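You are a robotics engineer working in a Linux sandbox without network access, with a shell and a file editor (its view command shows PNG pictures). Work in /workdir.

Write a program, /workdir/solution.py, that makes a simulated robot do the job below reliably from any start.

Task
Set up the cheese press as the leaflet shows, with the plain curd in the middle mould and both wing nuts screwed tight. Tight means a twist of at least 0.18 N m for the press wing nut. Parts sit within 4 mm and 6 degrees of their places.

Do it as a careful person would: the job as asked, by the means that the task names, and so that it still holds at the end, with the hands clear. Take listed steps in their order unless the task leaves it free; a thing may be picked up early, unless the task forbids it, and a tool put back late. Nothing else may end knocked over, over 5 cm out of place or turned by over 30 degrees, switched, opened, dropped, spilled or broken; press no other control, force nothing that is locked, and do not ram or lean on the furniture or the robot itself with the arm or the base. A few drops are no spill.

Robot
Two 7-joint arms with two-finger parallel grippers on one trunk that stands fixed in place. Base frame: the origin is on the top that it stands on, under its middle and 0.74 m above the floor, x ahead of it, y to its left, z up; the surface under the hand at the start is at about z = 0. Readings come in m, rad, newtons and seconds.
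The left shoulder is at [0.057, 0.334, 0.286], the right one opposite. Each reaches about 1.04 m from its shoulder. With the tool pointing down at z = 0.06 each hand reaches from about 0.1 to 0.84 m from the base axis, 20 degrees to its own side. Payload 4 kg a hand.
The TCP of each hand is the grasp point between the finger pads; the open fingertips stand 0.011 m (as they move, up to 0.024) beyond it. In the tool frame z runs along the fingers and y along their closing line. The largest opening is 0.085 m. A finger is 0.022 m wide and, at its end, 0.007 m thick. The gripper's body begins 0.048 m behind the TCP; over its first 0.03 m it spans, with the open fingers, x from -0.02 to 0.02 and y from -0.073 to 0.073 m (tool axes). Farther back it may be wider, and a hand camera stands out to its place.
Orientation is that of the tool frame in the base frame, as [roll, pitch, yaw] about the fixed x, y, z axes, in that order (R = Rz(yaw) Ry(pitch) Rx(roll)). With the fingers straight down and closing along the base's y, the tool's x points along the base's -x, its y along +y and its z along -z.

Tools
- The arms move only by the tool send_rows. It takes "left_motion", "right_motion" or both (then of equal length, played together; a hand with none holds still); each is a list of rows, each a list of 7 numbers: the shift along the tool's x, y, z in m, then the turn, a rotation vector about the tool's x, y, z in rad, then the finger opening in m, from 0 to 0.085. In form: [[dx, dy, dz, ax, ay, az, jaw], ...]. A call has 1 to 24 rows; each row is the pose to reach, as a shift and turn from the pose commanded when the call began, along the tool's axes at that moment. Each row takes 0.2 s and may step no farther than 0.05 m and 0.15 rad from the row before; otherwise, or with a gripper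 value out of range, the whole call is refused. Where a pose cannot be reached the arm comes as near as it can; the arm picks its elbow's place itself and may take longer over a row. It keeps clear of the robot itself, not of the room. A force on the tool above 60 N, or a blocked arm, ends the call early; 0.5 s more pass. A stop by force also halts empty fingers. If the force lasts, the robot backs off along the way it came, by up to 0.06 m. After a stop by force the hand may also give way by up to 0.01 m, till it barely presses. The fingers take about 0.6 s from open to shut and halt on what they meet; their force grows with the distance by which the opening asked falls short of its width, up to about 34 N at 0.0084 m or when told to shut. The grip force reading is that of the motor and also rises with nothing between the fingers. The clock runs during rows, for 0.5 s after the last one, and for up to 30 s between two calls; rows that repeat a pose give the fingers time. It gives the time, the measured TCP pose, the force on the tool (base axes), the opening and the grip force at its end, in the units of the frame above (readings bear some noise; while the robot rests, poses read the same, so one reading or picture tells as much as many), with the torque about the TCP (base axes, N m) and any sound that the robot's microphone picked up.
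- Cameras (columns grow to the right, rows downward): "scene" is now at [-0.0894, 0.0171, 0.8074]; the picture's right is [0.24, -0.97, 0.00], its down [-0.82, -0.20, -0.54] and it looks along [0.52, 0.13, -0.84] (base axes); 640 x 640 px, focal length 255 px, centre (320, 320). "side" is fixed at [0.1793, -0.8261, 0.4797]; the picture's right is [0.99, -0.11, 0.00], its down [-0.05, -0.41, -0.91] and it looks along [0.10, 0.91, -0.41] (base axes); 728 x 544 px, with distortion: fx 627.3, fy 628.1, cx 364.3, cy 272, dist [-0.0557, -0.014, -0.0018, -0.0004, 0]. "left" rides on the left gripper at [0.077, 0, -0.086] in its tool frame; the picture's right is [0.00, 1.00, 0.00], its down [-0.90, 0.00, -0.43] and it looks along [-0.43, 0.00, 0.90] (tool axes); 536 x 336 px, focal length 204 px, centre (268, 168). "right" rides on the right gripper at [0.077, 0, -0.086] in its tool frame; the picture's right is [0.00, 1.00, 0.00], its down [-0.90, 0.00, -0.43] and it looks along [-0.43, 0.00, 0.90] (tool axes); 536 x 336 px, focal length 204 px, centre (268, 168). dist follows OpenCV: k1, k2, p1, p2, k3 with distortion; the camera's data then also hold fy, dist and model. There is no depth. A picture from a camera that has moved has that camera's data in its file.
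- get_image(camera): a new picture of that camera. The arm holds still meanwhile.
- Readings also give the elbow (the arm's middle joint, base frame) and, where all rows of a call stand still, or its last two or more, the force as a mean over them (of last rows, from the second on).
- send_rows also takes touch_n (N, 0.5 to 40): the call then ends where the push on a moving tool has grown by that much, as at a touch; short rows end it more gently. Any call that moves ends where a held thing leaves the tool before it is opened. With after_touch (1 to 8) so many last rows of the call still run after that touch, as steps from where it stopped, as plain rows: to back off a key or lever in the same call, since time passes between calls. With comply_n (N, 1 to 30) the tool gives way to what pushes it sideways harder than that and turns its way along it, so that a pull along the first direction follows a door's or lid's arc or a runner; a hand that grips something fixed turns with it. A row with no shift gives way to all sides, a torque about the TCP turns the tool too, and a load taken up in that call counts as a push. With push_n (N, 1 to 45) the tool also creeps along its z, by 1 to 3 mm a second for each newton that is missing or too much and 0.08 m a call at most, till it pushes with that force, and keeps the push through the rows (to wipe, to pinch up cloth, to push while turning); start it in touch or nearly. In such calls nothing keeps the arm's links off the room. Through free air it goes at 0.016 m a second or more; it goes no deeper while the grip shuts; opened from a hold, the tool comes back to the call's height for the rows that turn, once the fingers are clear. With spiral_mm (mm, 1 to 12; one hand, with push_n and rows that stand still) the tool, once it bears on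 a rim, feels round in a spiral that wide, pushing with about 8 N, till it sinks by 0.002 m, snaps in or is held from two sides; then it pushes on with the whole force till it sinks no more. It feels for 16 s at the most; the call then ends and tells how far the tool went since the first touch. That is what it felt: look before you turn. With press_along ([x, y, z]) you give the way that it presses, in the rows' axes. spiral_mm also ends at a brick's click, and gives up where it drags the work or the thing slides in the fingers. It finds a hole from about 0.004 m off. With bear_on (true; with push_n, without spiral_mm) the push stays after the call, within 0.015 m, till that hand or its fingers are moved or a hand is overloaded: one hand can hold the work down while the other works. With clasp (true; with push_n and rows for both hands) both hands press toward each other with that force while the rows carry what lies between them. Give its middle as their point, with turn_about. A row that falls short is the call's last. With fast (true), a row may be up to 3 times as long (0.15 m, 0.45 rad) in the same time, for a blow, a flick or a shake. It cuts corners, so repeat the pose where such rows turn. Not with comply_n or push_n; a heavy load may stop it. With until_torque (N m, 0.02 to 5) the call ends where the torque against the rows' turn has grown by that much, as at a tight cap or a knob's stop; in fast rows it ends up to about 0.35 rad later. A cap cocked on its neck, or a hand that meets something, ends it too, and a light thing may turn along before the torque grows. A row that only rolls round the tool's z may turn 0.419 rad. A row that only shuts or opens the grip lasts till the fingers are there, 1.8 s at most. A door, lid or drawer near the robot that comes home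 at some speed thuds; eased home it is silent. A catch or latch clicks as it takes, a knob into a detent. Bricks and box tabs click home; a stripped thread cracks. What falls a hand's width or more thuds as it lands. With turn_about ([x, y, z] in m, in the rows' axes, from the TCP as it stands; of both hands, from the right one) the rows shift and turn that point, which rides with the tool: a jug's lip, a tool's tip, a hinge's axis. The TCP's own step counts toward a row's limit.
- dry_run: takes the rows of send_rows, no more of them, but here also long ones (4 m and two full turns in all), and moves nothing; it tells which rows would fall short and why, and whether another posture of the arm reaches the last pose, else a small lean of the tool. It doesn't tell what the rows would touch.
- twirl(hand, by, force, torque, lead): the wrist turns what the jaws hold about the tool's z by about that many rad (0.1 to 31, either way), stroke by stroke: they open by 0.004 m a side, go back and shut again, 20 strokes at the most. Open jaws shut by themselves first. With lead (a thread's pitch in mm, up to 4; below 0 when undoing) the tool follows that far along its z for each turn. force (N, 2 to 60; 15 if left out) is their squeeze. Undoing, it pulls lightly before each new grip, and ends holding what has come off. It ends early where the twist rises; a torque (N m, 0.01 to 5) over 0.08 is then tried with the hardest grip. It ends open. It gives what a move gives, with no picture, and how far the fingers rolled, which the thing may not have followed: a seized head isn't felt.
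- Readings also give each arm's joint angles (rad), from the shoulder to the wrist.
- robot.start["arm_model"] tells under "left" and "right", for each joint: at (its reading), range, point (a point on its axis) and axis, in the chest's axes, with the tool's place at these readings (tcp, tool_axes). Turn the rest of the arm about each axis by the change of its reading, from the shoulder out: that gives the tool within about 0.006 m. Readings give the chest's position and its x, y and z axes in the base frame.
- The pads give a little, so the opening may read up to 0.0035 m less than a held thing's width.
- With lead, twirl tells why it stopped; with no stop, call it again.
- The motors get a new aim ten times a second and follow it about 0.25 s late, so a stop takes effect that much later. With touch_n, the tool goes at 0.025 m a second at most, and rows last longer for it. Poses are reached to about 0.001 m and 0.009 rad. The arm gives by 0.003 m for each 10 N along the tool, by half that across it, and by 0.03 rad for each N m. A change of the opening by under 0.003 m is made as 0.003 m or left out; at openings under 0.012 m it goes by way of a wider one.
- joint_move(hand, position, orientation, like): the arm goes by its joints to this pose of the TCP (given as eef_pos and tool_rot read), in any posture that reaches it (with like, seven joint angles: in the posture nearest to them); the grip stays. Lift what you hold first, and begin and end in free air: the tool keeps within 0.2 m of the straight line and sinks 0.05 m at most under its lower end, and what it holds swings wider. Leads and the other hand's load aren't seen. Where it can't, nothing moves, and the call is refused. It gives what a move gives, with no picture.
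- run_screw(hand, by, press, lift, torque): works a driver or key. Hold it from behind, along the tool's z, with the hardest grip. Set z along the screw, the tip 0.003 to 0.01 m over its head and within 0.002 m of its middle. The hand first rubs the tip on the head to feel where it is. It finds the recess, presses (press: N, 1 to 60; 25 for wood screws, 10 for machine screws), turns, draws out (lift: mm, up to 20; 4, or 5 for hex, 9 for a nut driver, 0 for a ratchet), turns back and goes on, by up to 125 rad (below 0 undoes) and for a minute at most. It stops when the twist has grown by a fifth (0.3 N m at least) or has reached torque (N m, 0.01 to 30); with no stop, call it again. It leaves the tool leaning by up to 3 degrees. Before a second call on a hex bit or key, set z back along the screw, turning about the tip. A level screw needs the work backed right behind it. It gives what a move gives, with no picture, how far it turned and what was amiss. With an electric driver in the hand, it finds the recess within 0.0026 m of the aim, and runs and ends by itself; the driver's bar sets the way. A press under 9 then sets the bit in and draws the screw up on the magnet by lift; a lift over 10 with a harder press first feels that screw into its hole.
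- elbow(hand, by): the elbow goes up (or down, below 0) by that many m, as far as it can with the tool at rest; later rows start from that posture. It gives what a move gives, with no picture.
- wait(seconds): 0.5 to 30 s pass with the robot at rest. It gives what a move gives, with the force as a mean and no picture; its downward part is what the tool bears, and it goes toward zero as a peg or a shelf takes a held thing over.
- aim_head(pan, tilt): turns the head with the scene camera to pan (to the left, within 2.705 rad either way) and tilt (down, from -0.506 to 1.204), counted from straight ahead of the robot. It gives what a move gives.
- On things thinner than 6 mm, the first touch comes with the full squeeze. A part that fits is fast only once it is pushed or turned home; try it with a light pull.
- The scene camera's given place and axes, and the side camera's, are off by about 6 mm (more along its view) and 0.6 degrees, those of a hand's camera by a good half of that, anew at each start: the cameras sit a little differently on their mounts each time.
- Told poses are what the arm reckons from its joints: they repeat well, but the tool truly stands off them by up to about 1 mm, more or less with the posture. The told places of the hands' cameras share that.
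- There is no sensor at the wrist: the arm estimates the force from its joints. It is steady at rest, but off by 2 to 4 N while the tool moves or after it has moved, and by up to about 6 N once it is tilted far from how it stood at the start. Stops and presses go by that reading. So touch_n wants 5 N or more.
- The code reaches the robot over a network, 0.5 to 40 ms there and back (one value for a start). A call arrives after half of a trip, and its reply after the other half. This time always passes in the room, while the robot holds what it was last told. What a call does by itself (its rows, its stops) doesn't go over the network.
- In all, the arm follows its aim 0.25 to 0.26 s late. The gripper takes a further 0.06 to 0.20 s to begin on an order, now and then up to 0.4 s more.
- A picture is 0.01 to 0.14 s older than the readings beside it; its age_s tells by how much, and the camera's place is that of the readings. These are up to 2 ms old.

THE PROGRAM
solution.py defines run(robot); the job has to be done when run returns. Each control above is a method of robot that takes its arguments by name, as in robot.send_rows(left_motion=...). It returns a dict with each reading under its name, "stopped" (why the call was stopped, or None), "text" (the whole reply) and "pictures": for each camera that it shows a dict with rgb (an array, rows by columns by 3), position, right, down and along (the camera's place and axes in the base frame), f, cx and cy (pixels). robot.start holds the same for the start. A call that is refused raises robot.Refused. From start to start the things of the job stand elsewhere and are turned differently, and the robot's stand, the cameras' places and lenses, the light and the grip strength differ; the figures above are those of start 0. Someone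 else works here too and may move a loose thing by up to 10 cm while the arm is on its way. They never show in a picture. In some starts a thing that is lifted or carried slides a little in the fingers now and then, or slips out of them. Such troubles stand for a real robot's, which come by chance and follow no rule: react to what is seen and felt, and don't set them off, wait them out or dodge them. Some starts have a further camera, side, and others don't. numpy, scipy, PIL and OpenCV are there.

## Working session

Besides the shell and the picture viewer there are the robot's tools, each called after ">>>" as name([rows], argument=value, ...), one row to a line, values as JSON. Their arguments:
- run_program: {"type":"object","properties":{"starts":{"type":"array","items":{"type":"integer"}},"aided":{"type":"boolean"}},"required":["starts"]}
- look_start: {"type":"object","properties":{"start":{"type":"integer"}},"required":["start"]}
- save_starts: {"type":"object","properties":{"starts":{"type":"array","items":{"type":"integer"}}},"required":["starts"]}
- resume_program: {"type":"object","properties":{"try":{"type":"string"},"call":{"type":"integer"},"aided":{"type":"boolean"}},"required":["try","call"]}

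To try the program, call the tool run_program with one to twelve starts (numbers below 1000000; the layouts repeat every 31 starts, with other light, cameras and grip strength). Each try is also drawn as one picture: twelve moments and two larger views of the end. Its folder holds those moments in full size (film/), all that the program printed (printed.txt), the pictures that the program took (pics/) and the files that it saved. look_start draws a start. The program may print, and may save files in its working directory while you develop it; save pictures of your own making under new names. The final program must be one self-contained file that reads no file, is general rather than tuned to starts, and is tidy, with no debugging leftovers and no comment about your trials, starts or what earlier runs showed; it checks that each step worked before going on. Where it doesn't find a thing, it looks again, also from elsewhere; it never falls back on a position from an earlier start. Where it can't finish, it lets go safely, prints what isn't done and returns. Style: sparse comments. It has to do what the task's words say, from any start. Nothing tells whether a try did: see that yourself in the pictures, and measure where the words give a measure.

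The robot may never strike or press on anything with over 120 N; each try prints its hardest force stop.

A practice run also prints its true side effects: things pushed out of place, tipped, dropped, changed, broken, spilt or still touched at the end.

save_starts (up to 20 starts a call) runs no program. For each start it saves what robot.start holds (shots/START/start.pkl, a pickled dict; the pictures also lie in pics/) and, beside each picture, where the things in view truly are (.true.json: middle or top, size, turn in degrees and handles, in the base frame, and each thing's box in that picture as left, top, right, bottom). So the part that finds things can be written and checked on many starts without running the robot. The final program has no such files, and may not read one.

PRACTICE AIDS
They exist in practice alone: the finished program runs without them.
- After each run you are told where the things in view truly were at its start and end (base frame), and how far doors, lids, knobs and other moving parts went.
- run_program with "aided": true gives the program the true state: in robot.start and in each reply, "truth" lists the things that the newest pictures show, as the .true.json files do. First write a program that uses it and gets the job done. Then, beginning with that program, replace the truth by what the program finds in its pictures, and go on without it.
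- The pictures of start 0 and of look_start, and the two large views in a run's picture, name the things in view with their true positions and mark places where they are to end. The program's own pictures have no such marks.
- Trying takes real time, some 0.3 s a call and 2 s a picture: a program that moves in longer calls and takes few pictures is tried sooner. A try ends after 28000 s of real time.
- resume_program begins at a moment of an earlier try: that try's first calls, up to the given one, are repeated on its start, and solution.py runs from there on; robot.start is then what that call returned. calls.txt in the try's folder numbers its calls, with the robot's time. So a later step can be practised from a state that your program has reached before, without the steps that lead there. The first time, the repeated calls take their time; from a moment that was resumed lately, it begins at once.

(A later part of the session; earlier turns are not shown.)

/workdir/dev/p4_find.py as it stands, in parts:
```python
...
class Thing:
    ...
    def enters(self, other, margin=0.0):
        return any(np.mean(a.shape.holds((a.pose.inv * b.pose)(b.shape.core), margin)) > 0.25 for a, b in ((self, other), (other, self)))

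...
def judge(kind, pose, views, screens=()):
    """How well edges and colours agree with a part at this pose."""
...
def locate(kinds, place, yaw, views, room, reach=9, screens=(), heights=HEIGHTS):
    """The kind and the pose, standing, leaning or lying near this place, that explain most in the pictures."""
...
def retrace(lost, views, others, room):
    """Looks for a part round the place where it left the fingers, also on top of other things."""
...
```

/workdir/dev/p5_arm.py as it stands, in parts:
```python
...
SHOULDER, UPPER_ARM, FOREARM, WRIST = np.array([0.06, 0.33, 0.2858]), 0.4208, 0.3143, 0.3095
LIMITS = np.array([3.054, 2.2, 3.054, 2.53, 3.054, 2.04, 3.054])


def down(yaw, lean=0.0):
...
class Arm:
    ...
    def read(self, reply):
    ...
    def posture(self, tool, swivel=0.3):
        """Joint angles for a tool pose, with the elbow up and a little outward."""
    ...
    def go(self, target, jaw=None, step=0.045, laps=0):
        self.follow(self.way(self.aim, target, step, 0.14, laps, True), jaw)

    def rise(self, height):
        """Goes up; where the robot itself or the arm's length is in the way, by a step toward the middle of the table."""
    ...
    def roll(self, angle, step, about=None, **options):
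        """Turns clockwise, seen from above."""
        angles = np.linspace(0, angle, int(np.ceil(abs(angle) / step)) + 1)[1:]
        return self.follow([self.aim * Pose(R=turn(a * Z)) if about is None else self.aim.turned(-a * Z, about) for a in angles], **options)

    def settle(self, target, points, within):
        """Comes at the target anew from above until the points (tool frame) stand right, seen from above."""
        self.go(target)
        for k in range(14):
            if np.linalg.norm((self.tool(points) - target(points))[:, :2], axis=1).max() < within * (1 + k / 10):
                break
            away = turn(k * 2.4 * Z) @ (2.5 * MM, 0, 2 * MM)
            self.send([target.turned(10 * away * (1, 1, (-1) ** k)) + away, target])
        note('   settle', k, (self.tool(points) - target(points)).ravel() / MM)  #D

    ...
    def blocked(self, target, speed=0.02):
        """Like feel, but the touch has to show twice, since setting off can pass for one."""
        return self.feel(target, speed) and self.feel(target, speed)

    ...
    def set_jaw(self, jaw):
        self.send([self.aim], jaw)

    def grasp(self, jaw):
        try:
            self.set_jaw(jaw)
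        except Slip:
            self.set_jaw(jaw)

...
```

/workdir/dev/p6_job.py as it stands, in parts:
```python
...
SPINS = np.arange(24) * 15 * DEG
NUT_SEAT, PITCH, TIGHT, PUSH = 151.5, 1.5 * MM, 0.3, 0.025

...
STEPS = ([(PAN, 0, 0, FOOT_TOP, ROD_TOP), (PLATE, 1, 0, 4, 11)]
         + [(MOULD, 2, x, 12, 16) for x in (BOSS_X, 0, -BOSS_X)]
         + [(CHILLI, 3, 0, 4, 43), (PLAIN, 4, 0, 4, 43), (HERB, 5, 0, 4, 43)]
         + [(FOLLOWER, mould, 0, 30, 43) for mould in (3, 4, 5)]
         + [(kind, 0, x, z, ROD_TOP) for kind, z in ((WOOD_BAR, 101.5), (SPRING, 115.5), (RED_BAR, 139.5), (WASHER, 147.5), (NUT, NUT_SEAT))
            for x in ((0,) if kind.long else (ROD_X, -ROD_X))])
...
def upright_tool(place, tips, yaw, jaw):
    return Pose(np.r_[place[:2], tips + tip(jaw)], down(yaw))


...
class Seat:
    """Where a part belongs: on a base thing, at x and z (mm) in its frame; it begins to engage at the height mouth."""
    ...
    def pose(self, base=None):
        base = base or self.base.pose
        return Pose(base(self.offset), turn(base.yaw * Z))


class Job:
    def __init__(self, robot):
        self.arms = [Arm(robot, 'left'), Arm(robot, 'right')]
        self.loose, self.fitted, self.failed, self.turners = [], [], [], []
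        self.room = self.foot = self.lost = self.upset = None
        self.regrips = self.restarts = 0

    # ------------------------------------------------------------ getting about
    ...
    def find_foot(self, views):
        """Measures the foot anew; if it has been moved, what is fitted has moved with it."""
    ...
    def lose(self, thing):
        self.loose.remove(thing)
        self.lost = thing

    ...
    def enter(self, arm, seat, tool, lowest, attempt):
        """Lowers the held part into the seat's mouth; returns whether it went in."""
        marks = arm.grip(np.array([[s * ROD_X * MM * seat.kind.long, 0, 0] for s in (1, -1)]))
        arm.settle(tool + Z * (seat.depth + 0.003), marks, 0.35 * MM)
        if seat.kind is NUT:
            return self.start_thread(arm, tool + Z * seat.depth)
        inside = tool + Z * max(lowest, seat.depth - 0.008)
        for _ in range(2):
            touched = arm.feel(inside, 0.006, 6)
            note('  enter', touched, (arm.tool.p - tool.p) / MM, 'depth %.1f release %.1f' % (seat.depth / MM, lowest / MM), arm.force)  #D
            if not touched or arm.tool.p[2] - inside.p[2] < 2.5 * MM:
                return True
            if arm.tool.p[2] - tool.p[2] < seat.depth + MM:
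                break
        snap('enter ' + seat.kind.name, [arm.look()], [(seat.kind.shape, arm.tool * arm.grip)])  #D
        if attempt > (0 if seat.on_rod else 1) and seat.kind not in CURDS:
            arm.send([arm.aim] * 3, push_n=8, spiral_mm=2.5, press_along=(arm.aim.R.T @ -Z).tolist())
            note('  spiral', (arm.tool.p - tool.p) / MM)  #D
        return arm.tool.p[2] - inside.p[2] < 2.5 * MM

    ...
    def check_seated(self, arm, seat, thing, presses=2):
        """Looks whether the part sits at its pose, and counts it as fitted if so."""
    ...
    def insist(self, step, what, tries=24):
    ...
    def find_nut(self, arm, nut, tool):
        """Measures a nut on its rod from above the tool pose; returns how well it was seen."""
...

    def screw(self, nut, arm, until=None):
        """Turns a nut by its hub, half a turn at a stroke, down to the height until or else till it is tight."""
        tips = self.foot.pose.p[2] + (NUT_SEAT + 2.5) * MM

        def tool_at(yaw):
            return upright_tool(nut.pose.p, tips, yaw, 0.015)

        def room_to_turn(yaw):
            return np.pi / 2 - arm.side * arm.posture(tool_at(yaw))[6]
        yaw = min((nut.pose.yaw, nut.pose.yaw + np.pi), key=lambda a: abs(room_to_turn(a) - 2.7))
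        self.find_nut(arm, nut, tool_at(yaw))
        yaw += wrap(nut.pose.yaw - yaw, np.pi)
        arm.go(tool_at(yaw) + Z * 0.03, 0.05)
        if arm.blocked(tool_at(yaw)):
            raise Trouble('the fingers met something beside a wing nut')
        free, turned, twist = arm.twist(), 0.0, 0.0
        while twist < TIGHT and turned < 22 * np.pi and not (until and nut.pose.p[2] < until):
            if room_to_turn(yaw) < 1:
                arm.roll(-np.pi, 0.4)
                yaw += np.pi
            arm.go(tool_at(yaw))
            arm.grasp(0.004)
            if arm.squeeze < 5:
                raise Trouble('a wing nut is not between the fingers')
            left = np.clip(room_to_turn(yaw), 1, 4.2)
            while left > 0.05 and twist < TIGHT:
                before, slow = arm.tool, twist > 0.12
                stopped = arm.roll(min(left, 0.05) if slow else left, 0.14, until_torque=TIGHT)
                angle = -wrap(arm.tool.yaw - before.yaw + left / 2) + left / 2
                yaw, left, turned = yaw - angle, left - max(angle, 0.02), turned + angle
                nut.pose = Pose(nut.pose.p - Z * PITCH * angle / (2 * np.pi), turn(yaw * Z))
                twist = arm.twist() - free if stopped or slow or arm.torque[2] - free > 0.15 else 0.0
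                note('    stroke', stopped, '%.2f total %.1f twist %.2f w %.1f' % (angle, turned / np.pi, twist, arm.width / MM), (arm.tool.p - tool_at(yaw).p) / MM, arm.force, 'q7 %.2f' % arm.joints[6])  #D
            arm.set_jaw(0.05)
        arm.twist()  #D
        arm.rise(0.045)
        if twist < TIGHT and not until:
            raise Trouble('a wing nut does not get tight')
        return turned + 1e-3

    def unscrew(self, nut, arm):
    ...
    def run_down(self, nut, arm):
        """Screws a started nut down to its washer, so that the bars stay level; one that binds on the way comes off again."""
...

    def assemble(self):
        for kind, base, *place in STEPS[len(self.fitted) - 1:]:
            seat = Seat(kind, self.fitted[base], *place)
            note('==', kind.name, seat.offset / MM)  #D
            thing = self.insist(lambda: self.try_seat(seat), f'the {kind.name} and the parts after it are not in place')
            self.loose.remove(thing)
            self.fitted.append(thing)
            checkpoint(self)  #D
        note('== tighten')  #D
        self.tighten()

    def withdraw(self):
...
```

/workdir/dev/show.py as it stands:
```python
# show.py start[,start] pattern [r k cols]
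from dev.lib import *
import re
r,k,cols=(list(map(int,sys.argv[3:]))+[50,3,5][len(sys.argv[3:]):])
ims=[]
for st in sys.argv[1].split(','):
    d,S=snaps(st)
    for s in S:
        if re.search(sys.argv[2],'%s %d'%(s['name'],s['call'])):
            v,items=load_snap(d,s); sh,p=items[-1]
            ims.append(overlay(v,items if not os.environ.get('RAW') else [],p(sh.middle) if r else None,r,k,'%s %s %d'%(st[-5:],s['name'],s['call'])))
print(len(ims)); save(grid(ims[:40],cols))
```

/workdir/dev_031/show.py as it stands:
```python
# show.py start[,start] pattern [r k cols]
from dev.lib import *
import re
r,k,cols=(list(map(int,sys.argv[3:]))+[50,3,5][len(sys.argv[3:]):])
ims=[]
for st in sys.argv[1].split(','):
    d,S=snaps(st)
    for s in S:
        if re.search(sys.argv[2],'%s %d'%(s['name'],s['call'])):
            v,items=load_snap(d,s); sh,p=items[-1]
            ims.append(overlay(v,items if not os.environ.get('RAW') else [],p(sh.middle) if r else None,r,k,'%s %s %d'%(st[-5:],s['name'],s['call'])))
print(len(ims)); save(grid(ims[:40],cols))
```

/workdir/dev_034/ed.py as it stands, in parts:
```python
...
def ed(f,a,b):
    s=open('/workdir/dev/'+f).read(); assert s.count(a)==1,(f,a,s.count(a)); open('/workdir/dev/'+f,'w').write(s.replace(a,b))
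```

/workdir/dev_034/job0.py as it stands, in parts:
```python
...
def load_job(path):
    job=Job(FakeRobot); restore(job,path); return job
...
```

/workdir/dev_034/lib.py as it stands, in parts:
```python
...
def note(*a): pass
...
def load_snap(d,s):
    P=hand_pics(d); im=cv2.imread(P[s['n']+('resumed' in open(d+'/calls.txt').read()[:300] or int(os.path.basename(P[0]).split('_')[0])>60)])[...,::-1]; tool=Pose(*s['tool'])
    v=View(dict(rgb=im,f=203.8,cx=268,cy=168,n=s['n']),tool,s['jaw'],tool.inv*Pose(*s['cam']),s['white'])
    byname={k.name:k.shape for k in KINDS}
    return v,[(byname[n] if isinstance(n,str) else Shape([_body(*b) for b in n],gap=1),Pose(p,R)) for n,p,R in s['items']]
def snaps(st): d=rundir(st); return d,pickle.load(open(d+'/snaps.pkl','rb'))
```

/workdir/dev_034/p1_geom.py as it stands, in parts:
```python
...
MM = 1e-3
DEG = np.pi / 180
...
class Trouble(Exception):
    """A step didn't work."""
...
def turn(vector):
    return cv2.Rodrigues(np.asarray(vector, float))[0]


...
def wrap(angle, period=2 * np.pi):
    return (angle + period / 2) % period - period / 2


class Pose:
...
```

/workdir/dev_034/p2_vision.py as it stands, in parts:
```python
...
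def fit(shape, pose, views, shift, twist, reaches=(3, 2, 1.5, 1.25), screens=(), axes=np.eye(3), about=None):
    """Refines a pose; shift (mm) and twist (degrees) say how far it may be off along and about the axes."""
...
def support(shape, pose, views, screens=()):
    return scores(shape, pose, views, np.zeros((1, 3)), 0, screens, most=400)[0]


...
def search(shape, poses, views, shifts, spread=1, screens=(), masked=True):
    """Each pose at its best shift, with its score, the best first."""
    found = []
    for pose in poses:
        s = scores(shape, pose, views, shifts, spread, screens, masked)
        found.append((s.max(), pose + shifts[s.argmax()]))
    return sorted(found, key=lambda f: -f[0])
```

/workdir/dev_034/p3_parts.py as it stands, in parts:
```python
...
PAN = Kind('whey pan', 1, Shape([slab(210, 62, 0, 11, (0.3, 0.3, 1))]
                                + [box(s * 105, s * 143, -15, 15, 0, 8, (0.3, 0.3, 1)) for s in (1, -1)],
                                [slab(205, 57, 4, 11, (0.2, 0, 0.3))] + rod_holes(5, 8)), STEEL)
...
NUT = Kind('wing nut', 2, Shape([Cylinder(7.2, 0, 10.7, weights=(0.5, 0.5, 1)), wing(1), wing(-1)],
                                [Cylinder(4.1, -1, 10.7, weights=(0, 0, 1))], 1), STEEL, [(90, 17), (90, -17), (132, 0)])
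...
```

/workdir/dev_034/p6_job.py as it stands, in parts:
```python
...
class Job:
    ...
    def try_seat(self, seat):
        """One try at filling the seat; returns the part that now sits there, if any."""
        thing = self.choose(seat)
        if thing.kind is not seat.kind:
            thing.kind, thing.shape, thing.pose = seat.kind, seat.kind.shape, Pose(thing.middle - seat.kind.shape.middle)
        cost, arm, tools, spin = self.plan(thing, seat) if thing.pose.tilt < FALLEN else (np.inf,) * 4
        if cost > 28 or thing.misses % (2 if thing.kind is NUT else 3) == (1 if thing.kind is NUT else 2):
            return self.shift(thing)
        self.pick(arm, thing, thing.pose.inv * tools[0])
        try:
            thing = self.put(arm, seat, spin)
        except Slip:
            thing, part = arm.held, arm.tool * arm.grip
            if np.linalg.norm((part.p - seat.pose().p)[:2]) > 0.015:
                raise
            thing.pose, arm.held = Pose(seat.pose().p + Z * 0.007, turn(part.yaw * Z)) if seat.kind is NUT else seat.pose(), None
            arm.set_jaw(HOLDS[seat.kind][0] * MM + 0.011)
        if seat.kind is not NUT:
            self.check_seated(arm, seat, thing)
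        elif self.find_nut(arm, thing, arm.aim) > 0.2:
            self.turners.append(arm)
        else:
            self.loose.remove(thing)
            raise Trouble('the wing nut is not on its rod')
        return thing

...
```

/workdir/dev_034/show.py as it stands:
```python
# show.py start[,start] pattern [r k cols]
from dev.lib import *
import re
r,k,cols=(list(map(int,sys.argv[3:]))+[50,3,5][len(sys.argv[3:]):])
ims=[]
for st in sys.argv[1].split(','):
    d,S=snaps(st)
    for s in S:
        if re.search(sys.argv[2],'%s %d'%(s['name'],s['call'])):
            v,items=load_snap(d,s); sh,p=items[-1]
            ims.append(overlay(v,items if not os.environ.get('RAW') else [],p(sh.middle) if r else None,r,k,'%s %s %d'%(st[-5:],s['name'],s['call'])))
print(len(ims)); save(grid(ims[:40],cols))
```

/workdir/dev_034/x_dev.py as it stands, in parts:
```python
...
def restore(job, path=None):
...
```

```bash
cd /workdir && cat > /tmp/w/tq.py <<'E'
import re,glob,numpy as np
for f in sorted(glob.glob('runs/03[14]_start*/log.txt')):
    L=open(f).read().split('== tighten')
    if len(L)<2: continue
    print(f.split('/')[1])
    o=None; last=None
    for l in L[1].split('\n'):
        if ' nut [' in l:
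            if o: print('   ',' '.join(o+['| rel %.2f'%last]))
            o=[]; base=None; continue
        m=re.search(r'steady \[(.*?)\]',l)
        if m:
            last=np.median(np.array(m.group(1).split(),float))
            if base is None: base=last; o.append('b%.2f'%base)
            fresh=True; continue
        m=re.search(r'stroke (\w+) (\S+) total (\S+) twist (\S+)',l)
        if m and m.group(4)!='0.00': o.append('%s%s@%s:%.2f'%(m.group(1)[0],m.group(2),m.group(3),last))
    print('   ',' '.join(o+['| rel %.2f'%last]))
E
python /tmp/w/tq.py | cut -c1-210
```

```text
031_start1023
    b0.07 | rel 0.01
    b0.08 T2.99@11.2:0.14 T0.02@11.2:0.19 T0.02@11.2:0.49 | rel 0.09
    b0.06 T1.45@2.6:0.27 T0.01@2.6:0.35 T0.01@2.6:0.29 T0.00@2.6:0.34 T0.01@2.6:0.32 T0.00@2.6:0.33 T0.00@2.6:0.36 | rel -0.03
    b0.13 T0.46@0.1:0.26 T0.02@0.2:0.22 T0.01@0.2:0.49 | rel 0.07
031_start1027
    b-0.06 | rel -0.04
    b0.03 T1.11@1.6:-0.12 T2.55@3.1:-0.04 T2.79@11.1:-0.10 T1.16@11.6:0.02 T0.01@11.6:0.44 | rel 0.03
    b-0.03 T2.74@3.9:0.04 T1.38@4.5:0.30 | rel -0.04
    b0.02 T0.47@0.2:0.23 T0.02@0.2:0.24 T0.00@0.2:0.30 T0.00@0.2:0.33 | rel -0.01
031_start1028
    b0.15 | rel -0.05
    b0.00 T0.45@11.4:0.18 T0.03@11.4:0.28 T0.01@11.4:0.14 T0.00@11.4:0.15 T0.00@11.4:0.31 | rel 0.13
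    b0.04 T1.42@3.5:-0.12 T0.02@3.5:0.09 T0.01@3.5:0.24 T0.01@3.5:0.23 T-0.00@3.5:0.19 T0.00@3.5:0.21 T-0.00@3.5:0.30 T0.00@3.5:0.22 T-0.00@3.5:0.29 T0.01@3.5:0.34 | rel 0.02
    b-0.05 T0.42@0.1:0.04 T0.01@0.1:0.37 | rel 0.02
031_start1030
    b0.11 T3.76@1.2:-0.03 T0.93@2.5:0.00 | rel 0.00
    b0.08 F3.89@1.2:0.24 F0.05@1.3:0.07 T1.64@10.8:-0.05 T1.07@11.1:0.03 T0.17@11.2:0.26 T0.02@11.2:0.32 T0.01@11.2:0.29 T0.01@11.2:0.30 T0.01@11.2:0.41 | rel 0.05
    b0.06 T1.12@1.5:0.05 T1.43@2.6:0.11 T0.03@2.6:0.24 T0.01@2.6:0.30 T0.00@2.6:0.25 T0.01@2.6:0.41 | rel -0.02
    b0.01 T0.42@0.1:0.10 T0.03@0.1:0.17 T0.02@0.1:0.16 T0.01@0.2:0.20 T0.00@0.2:0.14 T0.01@0.2:0.18 T0.00@0.2:0.35 | rel -0.02
031_start1032
    b-0.02 T0.83@0.3:0.17 F0.05@0.3:0.23 F0.05@0.3:0.16 F0.05@0.3:0.02 T1.72@0.9:0.09 F1.16@1.2:0.17 F0.05@1.2:0.13 F0.05@1.3:0.09 F3.15@3.2:0.16 F0.05@3.2:-0.08 T0.71@3.5:0.15 F0.05@3.5:0.06 T0.54@5.4:0.02 | r
    b0.16 T1.46@2.7:0.03 T1.36@6.7:0.22 T2.88@11.2:0.17 T-0.00@11.2:0.34 T0.02@11.2:0.35 T0.00@11.2:0.42 T0.00@11.2:0.49 | rel 0.14
    b0.10 T0.56@2.5:0.56 | rel 0.16
    b0.34 T0.45@0.1:0.48 T0.01@0.1:0.43 T-0.00@0.1:0.27 T0.01@0.2:0.61 T0.00@0.2:0.46 T0.01@0.2:0.55 T0.00@0.2:0.60 T-0.01@0.2:0.54 T-0.00@0.2:0.52 T0.00@0.2:0.48 T0.00@0.2:0.53 T-0.00@0.2:0.54 T0.01@0.2:0.54 T
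031_start1035
    b-0.12 T3.12@3.3:0.06 F0.05@3.3:-0.16 | rel -0.14
    b-0.04 T0.51@5.4:0.06 T2.85@11.2:0.02 T0.03@11.2:0.20 T0.00@11.2:0.31 | rel -0.01
    b-0.13 F3.27@1.0:0.03 F0.05@1.1:-0.10 T1.29@2.5:-0.07 T0.00@2.5:0.15 T0.00@2.5:0.16 T-0.00@2.5:0.06 T0.01@2.5:0.06 T0.00@2.5:0.01 T0.00@2.5:0.06 T0.00@2.5:0.01 T-0.00@2.5:0.03 T0.00@2.5:-0.10 T0.01@2.5:0.15
    b0.01 T0.47@0.1:-0.01 T0.00@0.1:0.36 | rel -0.02
031_start1038
    b-0.14 | rel -0.07
    b0.08 T1.25@1.6:-0.12 T0.46@11.4:0.10 T0.01@11.4:0.22 T0.00@11.4:0.31 T-0.00@11.4:0.17 T-0.00@11.4:0.55 | rel 0.08
    b-0.17 F3.14@3.0:-0.02 F0.05@3.0:-0.06 T1.48@3.5:0.05 T0.01@3.5:0.10 T0.01@3.5:0.12 T0.00@3.5:0.14 | rel 0.04
    b0.08 T0.46@0.1:0.28 T0.01@0.1:0.20 T0.00@0.1:0.16 T0.01@0.2:0.28 T0.00@0.2:0.48 | rel 0.21
031_start1042
    b0.09 | rel -0.09
    b0.16 T0.01@11.2:0.44 T0.01@11.2:0.42 T0.01@11.2:0.40 T0.01@11.2:0.46 | rel 0.01
    b0.06 T1.35@2.5:0.23 T0.02@2.5:0.28 T0.01@2.5:0.31 T0.00@2.5:0.29 T0.01@2.5:0.41 | rel -0.01
    b0.09 T0.47@0.1:0.50 | rel 0.17
034_start1034
    b0.06 T1.27@3.6:-0.02 | rel -0.05
    b0.03 T2.54@11.0:-0.01 T0.02@11.0:0.26 T0.00@11.0:0.32 T0.01@11.0:0.35 | rel 0.03
    b0.06 T1.49@1.5:0.14 T0.00@1.5:0.56 | rel 0.05
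    b0.06 T0.43@0.1:0.11 T0.00@0.1:0.38 | rel 0.00
034_start2029
    b0.32 | rel 0.01
    b0.28 T2.67@11.2:0.34 T0.01@11.2:0.41 T0.01@11.2:0.48 T0.00@11.2:0.47 T-0.00@11.2:0.43 T0.00@11.2:0.42 T0.00@11.2:0.49 T0.00@11.2:0.52 T0.00@11.2:0.47 T-0.00@11.2:0.41 T0.00@11.2:0.53 T0.01@11.2:0.60 | rel 
    b0.25 T1.46@2.5:0.13 T0.03@2.5:0.19 T0.01@2.5:0.40 T0.01@2.5:0.36 T0.00@2.5:0.54 T0.00@2.5:0.61 | rel 0.10
    b0.15 T0.47@0.1:0.46 | rel 0.14
034_start2031
    b0.12 | rel 0.03
    b-0.16 T0.55@0.2:0.00 F0.05@0.2:0.12 F0.05@0.2:0.19 | rel 0.16
    b0.10 T1.08@5.5:0.04 T0.45@5.6:0.15 T0.00@5.6:0.34 T0.02@5.6:0.38 T0.00@5.6:0.38 T0.00@5.6:0.35 T0.00@5.6:0.26 T0.00@5.6:0.42 | rel 0.00
    b-0.14 T0.81@0.3:0.09 F0.04@0.3:0.21 | rel 0.09
034_start2033
    b0.19 | rel 0.12
    b0.10 T2.60@5.0:0.07 T2.93@11.1:0.11 T0.02@11.2:0.26 T0.01@11.2:0.31 T0.01@11.2:0.41 | rel 0.03
    b0.20 T1.53@2.5:0.19 T0.02@2.5:0.36 T0.01@2.5:0.39 T0.00@2.5:0.41 T0.00@2.5:0.45 T0.00@2.5:0.45 T0.01@2.5:0.52 | rel 0.07
    b0.11 T0.46@0.1:0.39 T0.01@0.1:0.51 | rel 0.01
034_start2035
    b0.19 | rel 0.03
    b0.00 T3.00@11.1:-0.06 T0.02@11.1:-0.13 T0.01@11.2:0.09 T0.00@11.2:0.17 T-0.00@11.2:0.08 T0.01@11.2:0.04 T0.01@11.2:0.10 T0.00@11.2:0.55 | rel -0.05
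    b0.07 T1.26@2.4:0.17 T0.05@2.4:0.41 | rel 0.18
    b-0.07 T0.45@0.1:0.01 T0.01@0.1:0.10 T0.00@0.1:0.05 T0.01@0.1:0.06 T-0.00@0.1:0.09 T0.00@0.2:0.04 T0.01@0.2:0.25 | rel 0.03
034_start2036
    b0.12 | rel -0.05
    b0.10 T2.04@2.9:0.23 F0.05@2.9:0.24 F0.06@2.9:0.18 T0.21@11.3:0.21 T0.01@11.3:0.36 T0.00@11.3:0.27 T-0.00@11.3:0.34 T0.00@11.3:0.40 | rel 0.14
    b0.05 T1.43@3.5:0.03 T0.02@3.5:0.17 T-0.01@3.5:0.54 | rel 0.00
    b0.18 T0.46@0.1:0.35 T0.00@0.1:0.36 T0.01@0.1:0.37 T0.01@0.2:0.47 T0.00@0.2:0.32 T0.00@0.2:0.25 T0.01@0.2:0.40 T0.00@0.2:0.40 T0.00@0.2:0.50 | rel 0.19
034_start2037
    b0.34 T1.44@2.7:0.14 | rel -0.04
    b0.12 T1.42@10.7:0.18 F1.71@11.2:0.29 T0.01@11.2:0.26 T0.00@11.2:0.27 T0.01@11.2:0.20 T0.01@11.2:0.39 T0.00@11.2:0.29 T0.00@11.2:0.28 T0.00@11.2:0.35 T0.00@11.2:0.32 T0.00@11.2:0.36 T0.00@11.2:0.33 T0.00@11
    b0.05 T1.52@0.5:0.36 | rel 0.39
    b0.24 T0.46@0.1:0.45 T0.02@0.2:0.43 T0.00@0.2:0.47 T0.00@0.2:0.44 T0.00@0.2:0.48 T0.00@0.2:0.52 T0.00@0.2:0.56 | rel 0.17
034_start2038
    b-0.13 F3.13@5.2:-0.02 | rel -0.18
    b-0.04 T2.22@2.0:-0.02 T0.38@11.4:-0.15 T0.24@11.4:0.20 T0.02@11.4:0.33 | rel 0.06
    b-0.06 T2.91@0.9:-0.18 T3.15@2.0:0.10 F0.05@2.0:-0.07 F3.09@3.0:0.08 F0.04@3.0:0.05 T1.51@3.5:0.43 | rel 0.16
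    b-0.07 T0.47@0.1:0.00 T0.01@0.2:0.24 | rel -0.02
034_start2041
    b0.09 | rel 0.03
    b0.12 T3.10@11.2:0.28 T0.01@11.2:0.29 T0.02@11.2:0.40 T0.01@11.2:0.36 T0.00@11.2:0.42 | rel 0.04
    b0.05 T1.53@2.5:0.31 T0.02@2.5:0.33 T0.00@2.5:0.43 | rel 0.12
    b0.06 T0.47@0.1:0.44 | rel 0.05
034_start2043
    b0.39 T0.45@3.4:0.37 | rel 0.36
    b0.17 T2.45@0.8:0.26 F3.14@2.2:0.36 F0.04@2.3:0.18 F3.14@6.2:0.31 F0.05@6.3:0.32 F0.05@6.3:0.31 F0.05@6.3:0.32 F0.05@6.3:0.22 F2.95@7.2:0.33 F0.05@7.3:0.27 T0.55@11.4:0.39 T0.02@11.4:0.34 T0.01@11.4:0.33 T0
    b0.21 T1.34@3.4:0.25 T0.01@3.4:0.55 | rel 0.18
    b0.30 T0.56@0.2:0.52 T0.01@0.2:0.62 | rel 0.26
```

```bash
cd /workdir && cat > /tmp/w/tq2.py <<'E'
import re,glob,sys
for f in sorted(glob.glob('runs/%s_start*/log.txt'%sys.argv[1])):
    L=open(f).read().split('== wing nut',1)
    if len(L)<2: continue
    tot=[]
    for blk in L[1].split(' nut [')[1:]:
        m=re.findall(r'total (\S+)',blk)
        if m: tot.append(float(m[-1]))
    print(f.split('/')[1],tot,'sum1 %.1f'%sum(tot[0::2]))
E
python /tmp/w/tq2.py '03[14]'
```

```text
031_start1023 [8.2, 11.2, 2.6, 0.2] sum1 10.8
031_start1027 [6.3, 11.6, 4.5, 0.2] sum1 10.8
031_start1028 [7.2, 11.4, 3.5, 0.1] sum1 10.7
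031_start1030 [8.2, 11.2, 2.6, 0.2] sum1 10.8
031_start1032 [8.2, 11.2, 2.5, 0.2] sum1 10.7
031_start1035 [8.3, 11.2, 2.5, 0.1] sum1 10.8
031_start1038 [7.2, 11.4, 3.5, 0.2] sum1 10.7
031_start1039 [] sum1 0.0
031_start1042 [8.3, 11.2, 2.5, 0.1] sum1 10.8
031_start1047 [] sum1 0.0
034_start1034 [9.2, 11.0, 1.5, 0.1] sum1 10.7
034_start2029 [8.2, 11.2, 2.5, 0.1] sum1 10.7
034_start2031 [8.2, 0.2, 5.6, 0.3] sum1 13.8
034_start2033 [8.2, 11.2, 2.5, 0.1] sum1 10.7
034_start2035 [8.3, 11.2, 2.4, 0.2] sum1 10.7
034_start2036 [7.2, 11.3, 3.5, 0.2] sum1 10.7
034_start2037 [8.2, 11.2, 0.5, 0.2] sum1 8.7
034_start2038 [7.2, 11.4, 3.5, 0.2] sum1 10.7
034_start2041 [8.2, 11.2, 2.5, 0.1] sum1 10.7
034_start2043 [7.3, 11.4, 3.4, 0.2] sum1 10.7
```

```bash
cd /workdir && cat > /tmp/w/e4.py <<'E'
from dev.ed import ed
J='p6_job.py'
s=open('/workdir/dev/'+J).read()
a=s.index("    def screw("); b=s.index("    def assemble(")
s=s[:a]+'''    def screw(self, nut, arm, until=None):
        """Turns a nut by its hub, half a turn at a stroke, down to the height until or else till it is tight."""
        tips = self.foot.pose.p[2] + (NUT_SEAT + 2.5) * MM

        def tool_at(yaw):
            return upright_tool(nut.pose.p, tips, yaw, 0.015)

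        def room_to_turn(yaw):
            return np.pi / 2 - arm.side * arm.posture(tool_at(yaw))[6]
        yaw = min((nut.pose.yaw, nut.pose.yaw + np.pi), key=lambda a: abs(room_to_turn(a) - 2.7))
        self.find_nut(arm, nut, tool_at(yaw))
        yaw += wrap(nut.pose.yaw - yaw, np.pi)
        arm.go(tool_at(yaw) + Z * 0.03, 0.05)
        if arm.blocked(tool_at(yaw)):
            raise Trouble('the fingers met something beside a wing nut')
        free, turned, tight = arm.twist(), 0.0, False
        while not tight and turned < 22 * np.pi and not (until and nut.pose.p[2] < until):
            if room_to_turn(yaw) < 1:
                arm.roll(-np.pi, 0.4)
                yaw += np.pi
            arm.go(tool_at(yaw))
            arm.grasp(0.004)
            if arm.squeeze < 5:
                raise Trouble('a wing nut is not between the fingers')
            angle, tight = arm.stroke(np.clip(room_to_turn(yaw), 1, 4.2), free)
            yaw, turned = yaw - angle, turned + angle
            nut.pose = Pose(nut.pose.p - Z * PITCH * angle / (2 * np.pi), turn(yaw * Z))
            note('    stroke', tight, '%.2f total %.1f w %.1f' % (angle, turned / np.pi, arm.width / MM), (arm.tool.p - tool_at(yaw).p) / MM, arm.force, 'q7 %.2f' % arm.joints[6])  #D
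            arm.set_jaw(0.05)
        arm.rise(0.045)
        if not tight and not until:
            raise Trouble('a wing nut does not get tight')
        return turned + 1e-3

    def tighten(self):
        """Runs the first nut down to its washer, so that the bars stay level, then tightens the two by turns till neither gives."""
        pairs, turns = list(zip(self.fitted[-2:], self.turners)), []
        washer = self.foot.pose.p[2] + (NUT_SEAT + 1.2) * MM
        self.insist(lambda: self.screw(*pairs[0], until=washer), 'the wing nuts are not screwed down', 8)
        for k in range(1, 9):
            turns.append(self.insist(lambda: self.screw(*pairs[k % 2]), 'the wing nuts are not tight', 8))
            if k > 3 and max(turns[-2:]) < 0.9:
                break
        if any(nut.pose.p[2] > washer + 1.5 * MM for nut, _ in pairs):
            raise Trouble('a wing nut binds above its washer')

'''+s[b:]
open('/workdir/dev/'+J,'w').write(s)
ed(J,'''        if seat.kind is NUT:
            self.run_down(thing, arm)
        else:
            self.check_seated(arm, seat, thing)
''','''        if seat.kind is not NUT:
            self.check_seated(arm, seat, thing)
        elif self.find_nut(arm, thing, arm.aim) > 0.2:
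            self.turners.append(arm)
        else:
            self.lose(thing)
            raise Trouble('the wing nut is not on its rod')
''')
ed(J,"        self.regrips = self.restarts = 0\n","        self.regrips = 0\n")
ed(J,"NUT_SEAT, PITCH, TIGHT, PUSH = 151.5, 1.5 * MM, 0.3, 0.025","NUT_SEAT, PITCH, PUSH = 151.5, 1.5 * MM, 0.025")
ed('p5_arm.py',"LIMITS = np.array([3.054, 2.2, 3.054, 2.53, 3.054, 2.04, 3.054])\n","LIMITS = np.array([3.054, 2.2, 3.054, 2.53, 3.054, 2.04, 3.054])\nTIGHT = 0.3\n")
ed('p5_arm.py','''    def settle(self''','''    def stroke(self, left, free):
        """Turns what it grips clockwise; returns how far, and whether it got tight.

        The twist reads differently after each move, so the thing must also stand fast several times running."""
        total, stalls, twist = 0.0, 0, 0.0
        while left > 0.05 or stalls:
            before, asked = self.tool, 0.06 if stalls else left
            stopped = self.roll(asked, 0.14, until_torque=TIGHT)
            angle = asked / 2 - wrap(self.tool.yaw - before.yaw + asked / 2)
            total, left, stalls = total + angle, left - angle, (stalls + 1) * (stopped and angle < 0.035)
            twist = max(twist, self.twist() - free) if stalls else 0.0
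            if stopped or stalls or asked < 0.1: note('      roll', stopped, '%.2f twist %.2f' % (angle, twist))  #D
            if stalls >= (4 if twist > TIGHT else 9):
                return total, True
        return total, False

    def settle(self''')
E
./py /tmp/w/e4.py; sed -n '/def twist/,/^$/p' dev/p5_arm.py
```

```text
    def twist(self):
        """The torque that resists a clockwise turn."""
        return self.steady(lambda: self.torque[2], 3)
```

```bash
cd /workdir && ./py - <<'E' 2>/dev/null || true
E
cat > /tmp/w/e5.py <<'E'
from dev.ed import ed
ed('p5_arm.py',"total, left, stalls = total + angle, left - angle, (stalls","total, left, stalls = total + angle, left - max(angle, 0.02), (stalls")
E
./py /tmp/w/e5.py; ls runs/034_start2028/state* runs/034_start2039/state*; R=034_start2031/state963.pkl ./mk dev/x_dev.py
```

```text
runs/034_start2028/state42.pkl
runs/034_start2039/state127.pkl
runs/034_start2039/state167.pkl
runs/034_start2039/state230.pkl
runs/034_start2039/state358.pkl
runs/034_start2039/state402.pkl
runs/034_start2039/state41.pkl
runs/034_start2039/state468.pkl
runs/034_start2039/state513.pkl
runs/034_start2039/state555.pkl
runs/034_start2039/state84.pkl
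runs/034_start2039/state895.pkl
1923 solution.py
```

>>> resume_program(try="034_start2031", call=963)

```text
start 2031: the program ran to its end; ended at 1666 s after 273 calls; force stops 0; side effects: none; picture: runs/038_start2031/film.png
truly, at the start (base frame, m): cheese press foot middle [0.38, 0.0, 0.088], turned -90.0 degrees; whey pan middle [0.496, 0.373, 0.014], turned -89.0 degrees; draining plate middle [0.405, 0.29, 0.016], turned -90.0 degrees; cheese mould middle [0.493, -0.155, 0.03], turned 81.0 degrees; chilli curd middle [0.415, -0.295, 0.021], turned -90.0 degrees; cheese follower middle [0.335, -0.21, 0.024], turned -90.0 degrees; cheese mould middle [0.495, -0.295, 0.03], turned -90.0 degrees; plain curd middle [0.403, -0.384, 0.021], turned -8.0 degrees; cheese follower middle [0.323, -0.335, 0.024], turned 176.0 degrees; cheese mould middle [0.495, -0.38, 0.03], turned -90.0 degrees; herb curd middle [0.415, -0.21, 0.021], turned -90.0 degrees; cheese follower middle [0.308, -0.409, 0.024], turned -34.0 degrees; wooden press bar middle [0.312, 0.27, 0.025], turned -90.0 degrees; red press bar middle [0.252, 0.27, 0.022], turned -90.0 degrees; press spring middle [0.178, 0.054, 0.012], turned 11.0 degrees; brass press washer middle [0.255, -0.196, 0.017], turned -90.0 degrees
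truly, at the end (base frame, m): cheese press foot middle [0.381, 0.0, 0.088], turned -90.0 degrees; whey pan middle [0.381, 0.0, 0.037], turned -90.0 degrees; draining plate middle [0.382, -0.002, 0.043], turned -91.0 degrees; cheese mould middle [0.382, 0.063, 0.069], turned 110.0 degrees; cheese follower middle [0.383, 0.064, 0.094], turned -90.0 degrees; cheese mould middle [0.382, -0.068, 0.069], turned -56.0 degrees; cheese follower middle [0.383, -0.003, 0.093], turned -139.0 degrees; cheese mould middle [0.382, -0.003, 0.069], turned -16.0 degrees; cheese follower middle [0.382, -0.068, 0.093], turned -19.0 degrees; wooden press bar middle [0.382, 0.001, 0.116], turned -90.0 degrees; red press bar middle [0.381, 0.0, 0.151], turned -90.0 degrees; brass press washer middle [0.382, 0.128, 0.158], turned -60.0 degrees; press spring middle [0.381, -0.129, 0.135], turned -36.0 degrees; brass press washer middle [0.381, -0.128, 0.157], turned -76.0 degrees; press wing nut middle [0.381, 0.128, 0.168], turned -19.0 degrees; press wing nut middle [0.38, -0.128, 0.167], turned 6.0 degrees
```

```bash
cd /workdir && cat runs/038_start2031/log.txt | sed -E 's/ +/ /g; s/np.float64//g' | awk '/steady/{printf("%s ",$0); next} {print}' | cut -c1-130 | head -90
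cat > dev/x_drop.py <<'E'

def _run(robot):
    job = Job(robot); restore(job)
    arm = job.arms[0]; thing = next(t for t in job.loose if t.kind is PAN)
    thing.pose = Seat(PAN, job.foot, *STEPS[0][2:]).pose(); job.lose(thing); job.upset = arm
    arm.rise(0.03)
    global STEPS_
    del STEPS[2:]
    job.tighten = lambda: None
    job.assemble(); job.withdraw()
E
R=034_start2028/state42.pkl ./mk dev/x_dev.py dev/x_drop.py
```

```text
 963 == tighten
 971 nut [-0.06 -0.12 0.27] z 158.4 yaw -0 judge 0.55
 976 steady [0.18 0.18 0.18]  980 stroke False 3.88 total 1.2 w 15.6 [ 0.07 -0.04 -0.68] [ 0.4 0. -0.5] q7 1.59
 986 stroke False 3.13 total 2.2 w 15.6 [-0.03 0.36 -1.08] [ 0.3 -1.3 -3.6] q7 2.27
 992 stroke False 3.15 total 3.2 w 15.6 [-0.33 0.16 0.22] [-0.4 -0.7 -1.3] q7 2.41
 998 stroke False 3.14 total 4.2 w 15.6 [ 0.07 0.46 -0.48] [-0.5 -1.3 -0.1] q7 2.45
1004 stroke False 3.14 total 5.2 w 15.6 [ 0.27 0.36 -0.38] [ 0.6 -0.4 0.3] q7 2.46
1010 stroke False 3.14 total 6.2 w 15.6 [ 0.07 0.26 -0.38] [ 2.2 -0.8 -1.1] q7 2.49
1016 stroke False 3.14 total 7.2 w 15.2 [-0.23 0.06 -0.68] [ 1.4 -1.2 -4.5] q7 2.51
1022 stroke False 3.14 total 8.2 w 14.4 [-0.03 0.46 0.22] [ 2.5 -1.4 0.3] q7 2.52
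1033 nut [1.21 0.62 0.65] z 157.8 yaw 0 judge 0.40
1038 steady [-0.04 -0.03 -0.04] 1041 roll True 0.93 twist 0.00
1042 stroke False 3.88 total 1.2 w 15.6 [-0.51 0.03 -1.18] [ 0.7 1.3 -0.5] q7 -1.25
1048 stroke False 3.14 total 2.2 w 15.6 [-1.21 0.73 -0.48] [-3. 2. -0.2] q7 -1.63
1053 roll True 1.58 twist 0.00
1054 stroke False 3.14 total 3.2 w 15.6 [-1.11 1.03 -0.78] [ 1.5 3.8 -0.3] q7 -1.73
1060 stroke False 3.15 total 4.2 w 15.6 [-0.91 0.73 -0.48] [-2. 1.4 0.6] q7 -1.82
1066 stroke False 3.14 total 5.2 w 15.6 [-1.11 1.03 -0.78] [-6.2 1.4 -1.5] q7 -1.84
1071 roll True 1.68 twist 0.00
1072 stroke False 3.14 total 6.2 w 15.2 [-1.41 1.13 -0.38] [-0.2 4.2 0. ] q7 -1.86
1078 stroke False 3.15 total 7.2 w 14.4 [-0.31 0.33 -0.58] [-0.4 0.4 0.5] q7 -1.89
1084 stroke False 3.15 total 8.2 w 14.4 [-0.61 0.63 -1.08] [-0.9 2.3 -0.2] q7 -1.92
1090 stroke False 3.14 total 9.2 w 14.4 [-0.61 0.53 -0.18] [-2. 0.7 0. ] q7 -1.92
1095 roll True 0.33 twist 0.00
1096 stroke False 3.14 total 10.2 w 14.4 [-0.91 1.03 -1.28] [-0.9 2.3 -1.3] q7 -1.91
1101 roll True 2.84 twist 0.00
1105 steady [0.41 0.43 0.42] 1105 roll True 0.01 twist 0.46
1109 steady [0.36 0.38 0.38] 1109 roll True 0.01 twist 0.46
1113 steady [0.58 0.59 0.6 ] 1113 roll True 0.00 twist 0.63
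1117 steady [0.44 0.45 0.47] 1117 roll True 0.00 twist 0.63
1117 stroke True 2.87 total 11.1 w 15.6 [-0.11 0.23 -0.78] [ 0.3 -0.9 0. ] q7 -1.71
1126 nut [ 0.81 -0.26 1.89] z 153.9 yaw 22 judge 0.51
1131 steady [0.16 0.15 0.15] 1135 stroke False 3.52 total 1.1 w 15.6 [-0.14 -0.1 -0.68] [ 1.1 -2.5 -1.2] q7 1.34
1141 stroke False 3.14 total 2.1 w 15.2 [ 0.26 0.1 -0.48] [ 0. -1. -0.4] q7 2.11
1146 roll True 1.46 twist 0.00
1150 steady [0.54 0.53 0.53] 1150 roll True 0.02 twist 0.38
1154 steady [0.59 0.62 0.62] 1154 roll True 0.00 twist 0.47
1158 steady [0.54 0.56 0.58] 1158 roll True 0.00 twist 0.47
1162 steady [0.51 0.51 0.53] 1162 roll True 0.00 twist 0.47
1162 stroke True 1.49 total 2.6 w 15.2 [ 0.36 0.2 -0.48] [ 0.7 -1.5 0.4] q7 0.91
1173 nut [ 1.24 -1.08 -3.94] z 145.1 yaw 30 judge 0.36
1178 steady [0.06 0.06 0.06] 1181 roll True 0.47 twist 0.00
1185 steady [0.4 0.39 0.39] 1185 roll True 0.03 twist 0.33
1189 steady [0.31 0.32 0.33] 1189 roll True 0.01 twist 0.33
1193 steady [0.27 0.29 0.31] 1193 roll True -0.00 twist 0.33
1197 steady [0.38 0.39 0.41] 1197 roll True 0.01 twist 0.33
1197 stroke True 0.52 total 0.2 w 15.2 [-0.93 0.97 0.72] [ 3.3 0.7 -0.2] q7 1.26
1209 nut [-0.12 0.16 0.28] z 151.3 yaw 28 judge 0.43
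1214 steady [0.05 0.05 0.04] 1217 roll True 0.46 twist 0.00
1221 steady [0.41 0.39 0.39] 1221 roll True -0.00 twist 0.34
1225 steady [0.22 0.24 0.24] 1225 roll True 0.01 twist 0.34
1229 steady [0.36 0.39 0.4 ] 1229 roll True 0.01 twist 0.34
1233 steady [0.36 0.39 0.38] 1233 roll True 0.01 twist 0.34
1233 stroke True 0.49 total 0.2 w 15.2 [ 0.42 -0.08 -0.38] [ 0.7 0.2 -0.3] q7 0.06
1236 end t 1666.3
1933 solution.py
```

>>> resume_program(try="034_start2028", call=79)

```text
start 2028: the program ran to its end; ended at 4300 s after 1860 calls; force stops 0; side effects: none; picture: runs/039_start2028/film.png
truly, at the start (base frame, m): cheese press foot middle [0.38, 0.0, 0.088], turned -90.0 degrees; whey pan middle [0.495, 0.275, 0.014], turned -90.0 degrees; draining plate middle [0.402, 0.361, 0.016], turned 96.0 degrees; cheese mould middle [0.495, -0.21, 0.03], turned -90.0 degrees; chilli curd middle [0.428, -0.281, 0.021], turned -103.0 degrees; cheese follower middle [0.503, -0.054, 0.024], turned 81.0 degrees; cheese mould middle [0.495, -0.295, 0.03], turned -90.0 degrees; plain curd middle [0.406, -0.4, 0.021], turned 36.0 degrees; cheese follower middle [0.33, -0.282, 0.024], turned 135.0 degrees; cheese mould middle [0.5, -0.438, 0.028], turned -4.0 degrees; herb curd middle [0.387, -0.211, 0.021], turned -100.0 degrees; cheese follower middle [0.335, -0.38, 0.024], turned -90.0 degrees; wooden press bar middle [0.312, 0.27, 0.025], turned -90.0 degrees; red press bar middle [0.252, 0.27, 0.022], turned -90.0 degrees; press spring middle [0.231, 0.079, 0.02], turned 142.0 degrees; brass press washer middle [0.255, -0.196, 0.017], turned -90.0 degrees
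truly, at the end (base frame, m): cheese press foot middle [0.374, 0.002, 0.088], turned -87.0 degrees; whey pan middle [0.387, -0.015, 0.038], turned -106.0 degrees; draining plate middle [0.402, 0.361, 0.016], turned 96.0 degrees; cheese mould middle [0.495, -0.21, 0.03], turned -90.0 degrees; chilli curd middle [0.428, -0.281, 0.021], turned -103.0 degrees; cheese follower middle [0.503, -0.054, 0.024], turned 81.0 degrees; cheese mould middle [0.495, -0.295, 0.03], turned -90.0 degrees; plain curd middle [0.406, -0.4, 0.021], turned 36.0 degrees; cheese follower middle [0.33, -0.282, 0.024], turned 135.0 degrees; cheese mould middle [0.5, -0.438, 0.028], turned -4.0 degrees; herb curd middle [0.387, -0.211, 0.021], turned -100.0 degrees; cheese follower middle [0.335, -0.38, 0.024], turned -90.0 degrees; wooden press bar middle [0.307, 0.27, 0.025], turned -93.0 degrees; red press bar middle [0.252, 0.27, 0.022], turned -90.0 degrees; press spring middle [0.231, 0.079, 0.02], turned 142.0 degrees; brass press washer middle [0.255, -0.196, 0.017], turned -90.0 degrees
^
  File "solution.py", line 1833, in assemble
    thing = self.insist(lambda: self.try_seat(seat), f'the {kind.name} and the parts after it are not in place')
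  File "solution.py", line 1758, in insist
    raise Trouble(what)
<run_path>.Trouble: the whey pan and the parts after it are not in place
```

```bash
cd /workdir && grep -vE "steady|settle" runs/039_start2028/log.txt | sed -E 's/ +/ /g; s/np.float64//g' | cut -c1-170 | head -12; ./py dev/show.py 039_start2028 "retrace|foot" 0 1 3
```

```text
 43 == whey pan [ 0. 0. 24.]
 55 foot 0.40 0.66 [-5.94 2.07 0. ] 2.58
 55 retraced [('wing nut', array([152.04, -21.93, 8.5 ]), 0, 39, (0.49))]
 80 stock [('wooden ', 312, 270, 25, 0, 0.95), ('red bar', 253, 269, 24, 0, 0.88), ('drainin', 402, 361, 16, 0, 0.69), ('chilli ', 428, -281, 22, 0, 0.88), ('plain c', 40
 126 stock [('wooden ', 312, 270, 25, 0, 0.95), ('red bar', 253, 269, 24, 0, 0.88), ('drainin', 402, 361, 16, 0, 0.69), ('chilli ', 428, -281, 22, 0, 0.88), ('plain c', 4
 126 TROUBLE no whey pan is in sight [(0.0853, 0.2), (0.0853, 0.1)]
 152 stock [('wooden ', 312, 270, 25, 0, 0.95), ('red bar', 253, 269, 24, 0, 0.88), ('drainin', 402, 361, 16, 0, 0.69), ('chilli ', 428, -281, 22, 0, 0.88), ('plain c', 4
 208 stock [('wooden ', 312, 270, 25, 0, 0.95), ('red bar', 253, 269, 24, 0, 0.88), ('drainin', 402, 361, 16, 0, 0.69), ('chilli ', 428, -281, 22, 0, 0.88), ('plain c', 4
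 208 TROUBLE no whey pan is in sight [(0.0853, 0.1), (0.0853, 0.0)]
 234 stock [('wooden ', 312, 270, 25, 0, 0.95), ('red bar', 253, 269, 24, 0, 0.88), ('drainin', 402, 361, 16, 0, 0.69), ('chilli ', 428, -281, 22, 0, 0.88), ('plain c', 4
 280 stock [('wooden ', 312, 270, 25, 0, 0.95), ('red bar', 253, 269, 24, 0, 0.88), ('drainin', 402, 361, 16, 0, 0.69), ('chilli ', 428, -281, 22, 0, 0.88), ('plain c', 4
 280 TROUBLE no whey pan is in sight [(0.0853, 0.0), (0.0853, 0.0)]
6
```

View /workdir/pics/a.png

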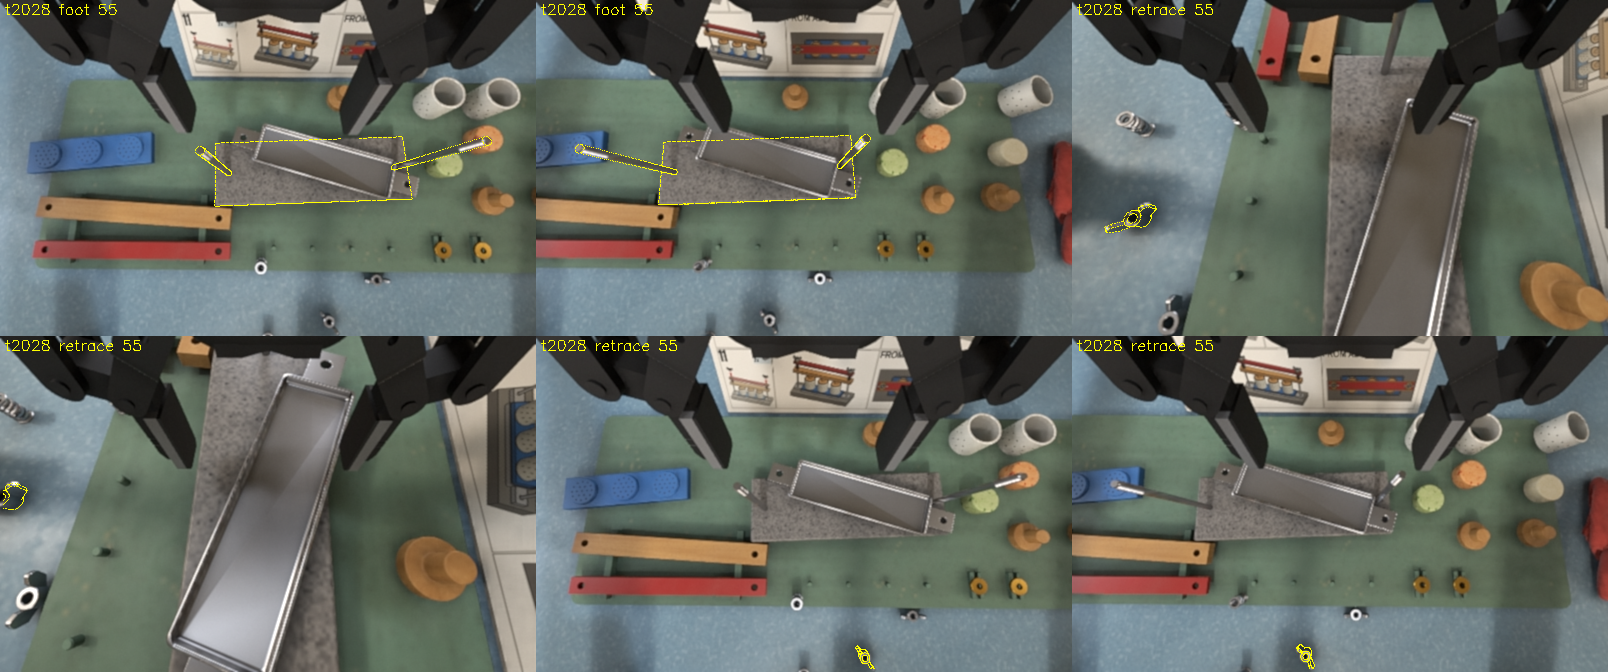

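```bash
cd /workdir && cat > /tmp/w/t2.py <<'E'
from dev.job0 import *
d,S=snaps('039_start2028'); job=load_job('034_start2028/state42.pkl')
views=[load_snap(d,s)[0] for s in S if s['name']=='retrace']
job.find_foot(views[2:])
lost=next(t for t in job.loose if t.kind is PAN); job.loose.remove(lost); lost.pose=Seat(PAN,job.foot,*STEPS[0][2:]).pose()
scr=[(job.foot.shape,job.foot.pose)]
true=Pose((0.387,-0.015,0.032),turn(-106*DEG*Z)); p=fit(PAN.shape,true,views,2,1,screens=scr)
print(p.p,p.yaw/DEG,judge(PAN,p,views,scr),support(PAN.shape,p,views,scr),[judge(PAN,p,[v],scr) for v in views])
t0=time.time()
t=locate([PAN],np.array([0.38,0,0]),lost.pose.yaw-16*DEG,views,job.room,14,scr,np.arange(0,0.044,0.005)); print(t.pose.p,t.pose.yaw/DEG,t.score,t.enters(job.foot),time.time()-t0)
print([(t.pose.p,t.score) for t in retrace(lost,views,job.loose+job.fitted,job.room)],time.time()-t0)
E
./py /tmp/w/t2.py
```

```text
[ 0.39 -0.02  0.03] -106.00589994073741 0.6306167388918276 0.7497863137124802 [np.float64(0.5399643062207509), np.float64(0.6733407988888139), np.float64(0.6515541935696523), np.float64(0.5744679023838104)]
[ 0.39 -0.01  0.03] 73.73387149559274 0.681144841795161 False 0.7228102684020996
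[(array([ 0.39, -0.01,  0.03]), np.float64(0.6589555578123666))] 57.80481815338135
```

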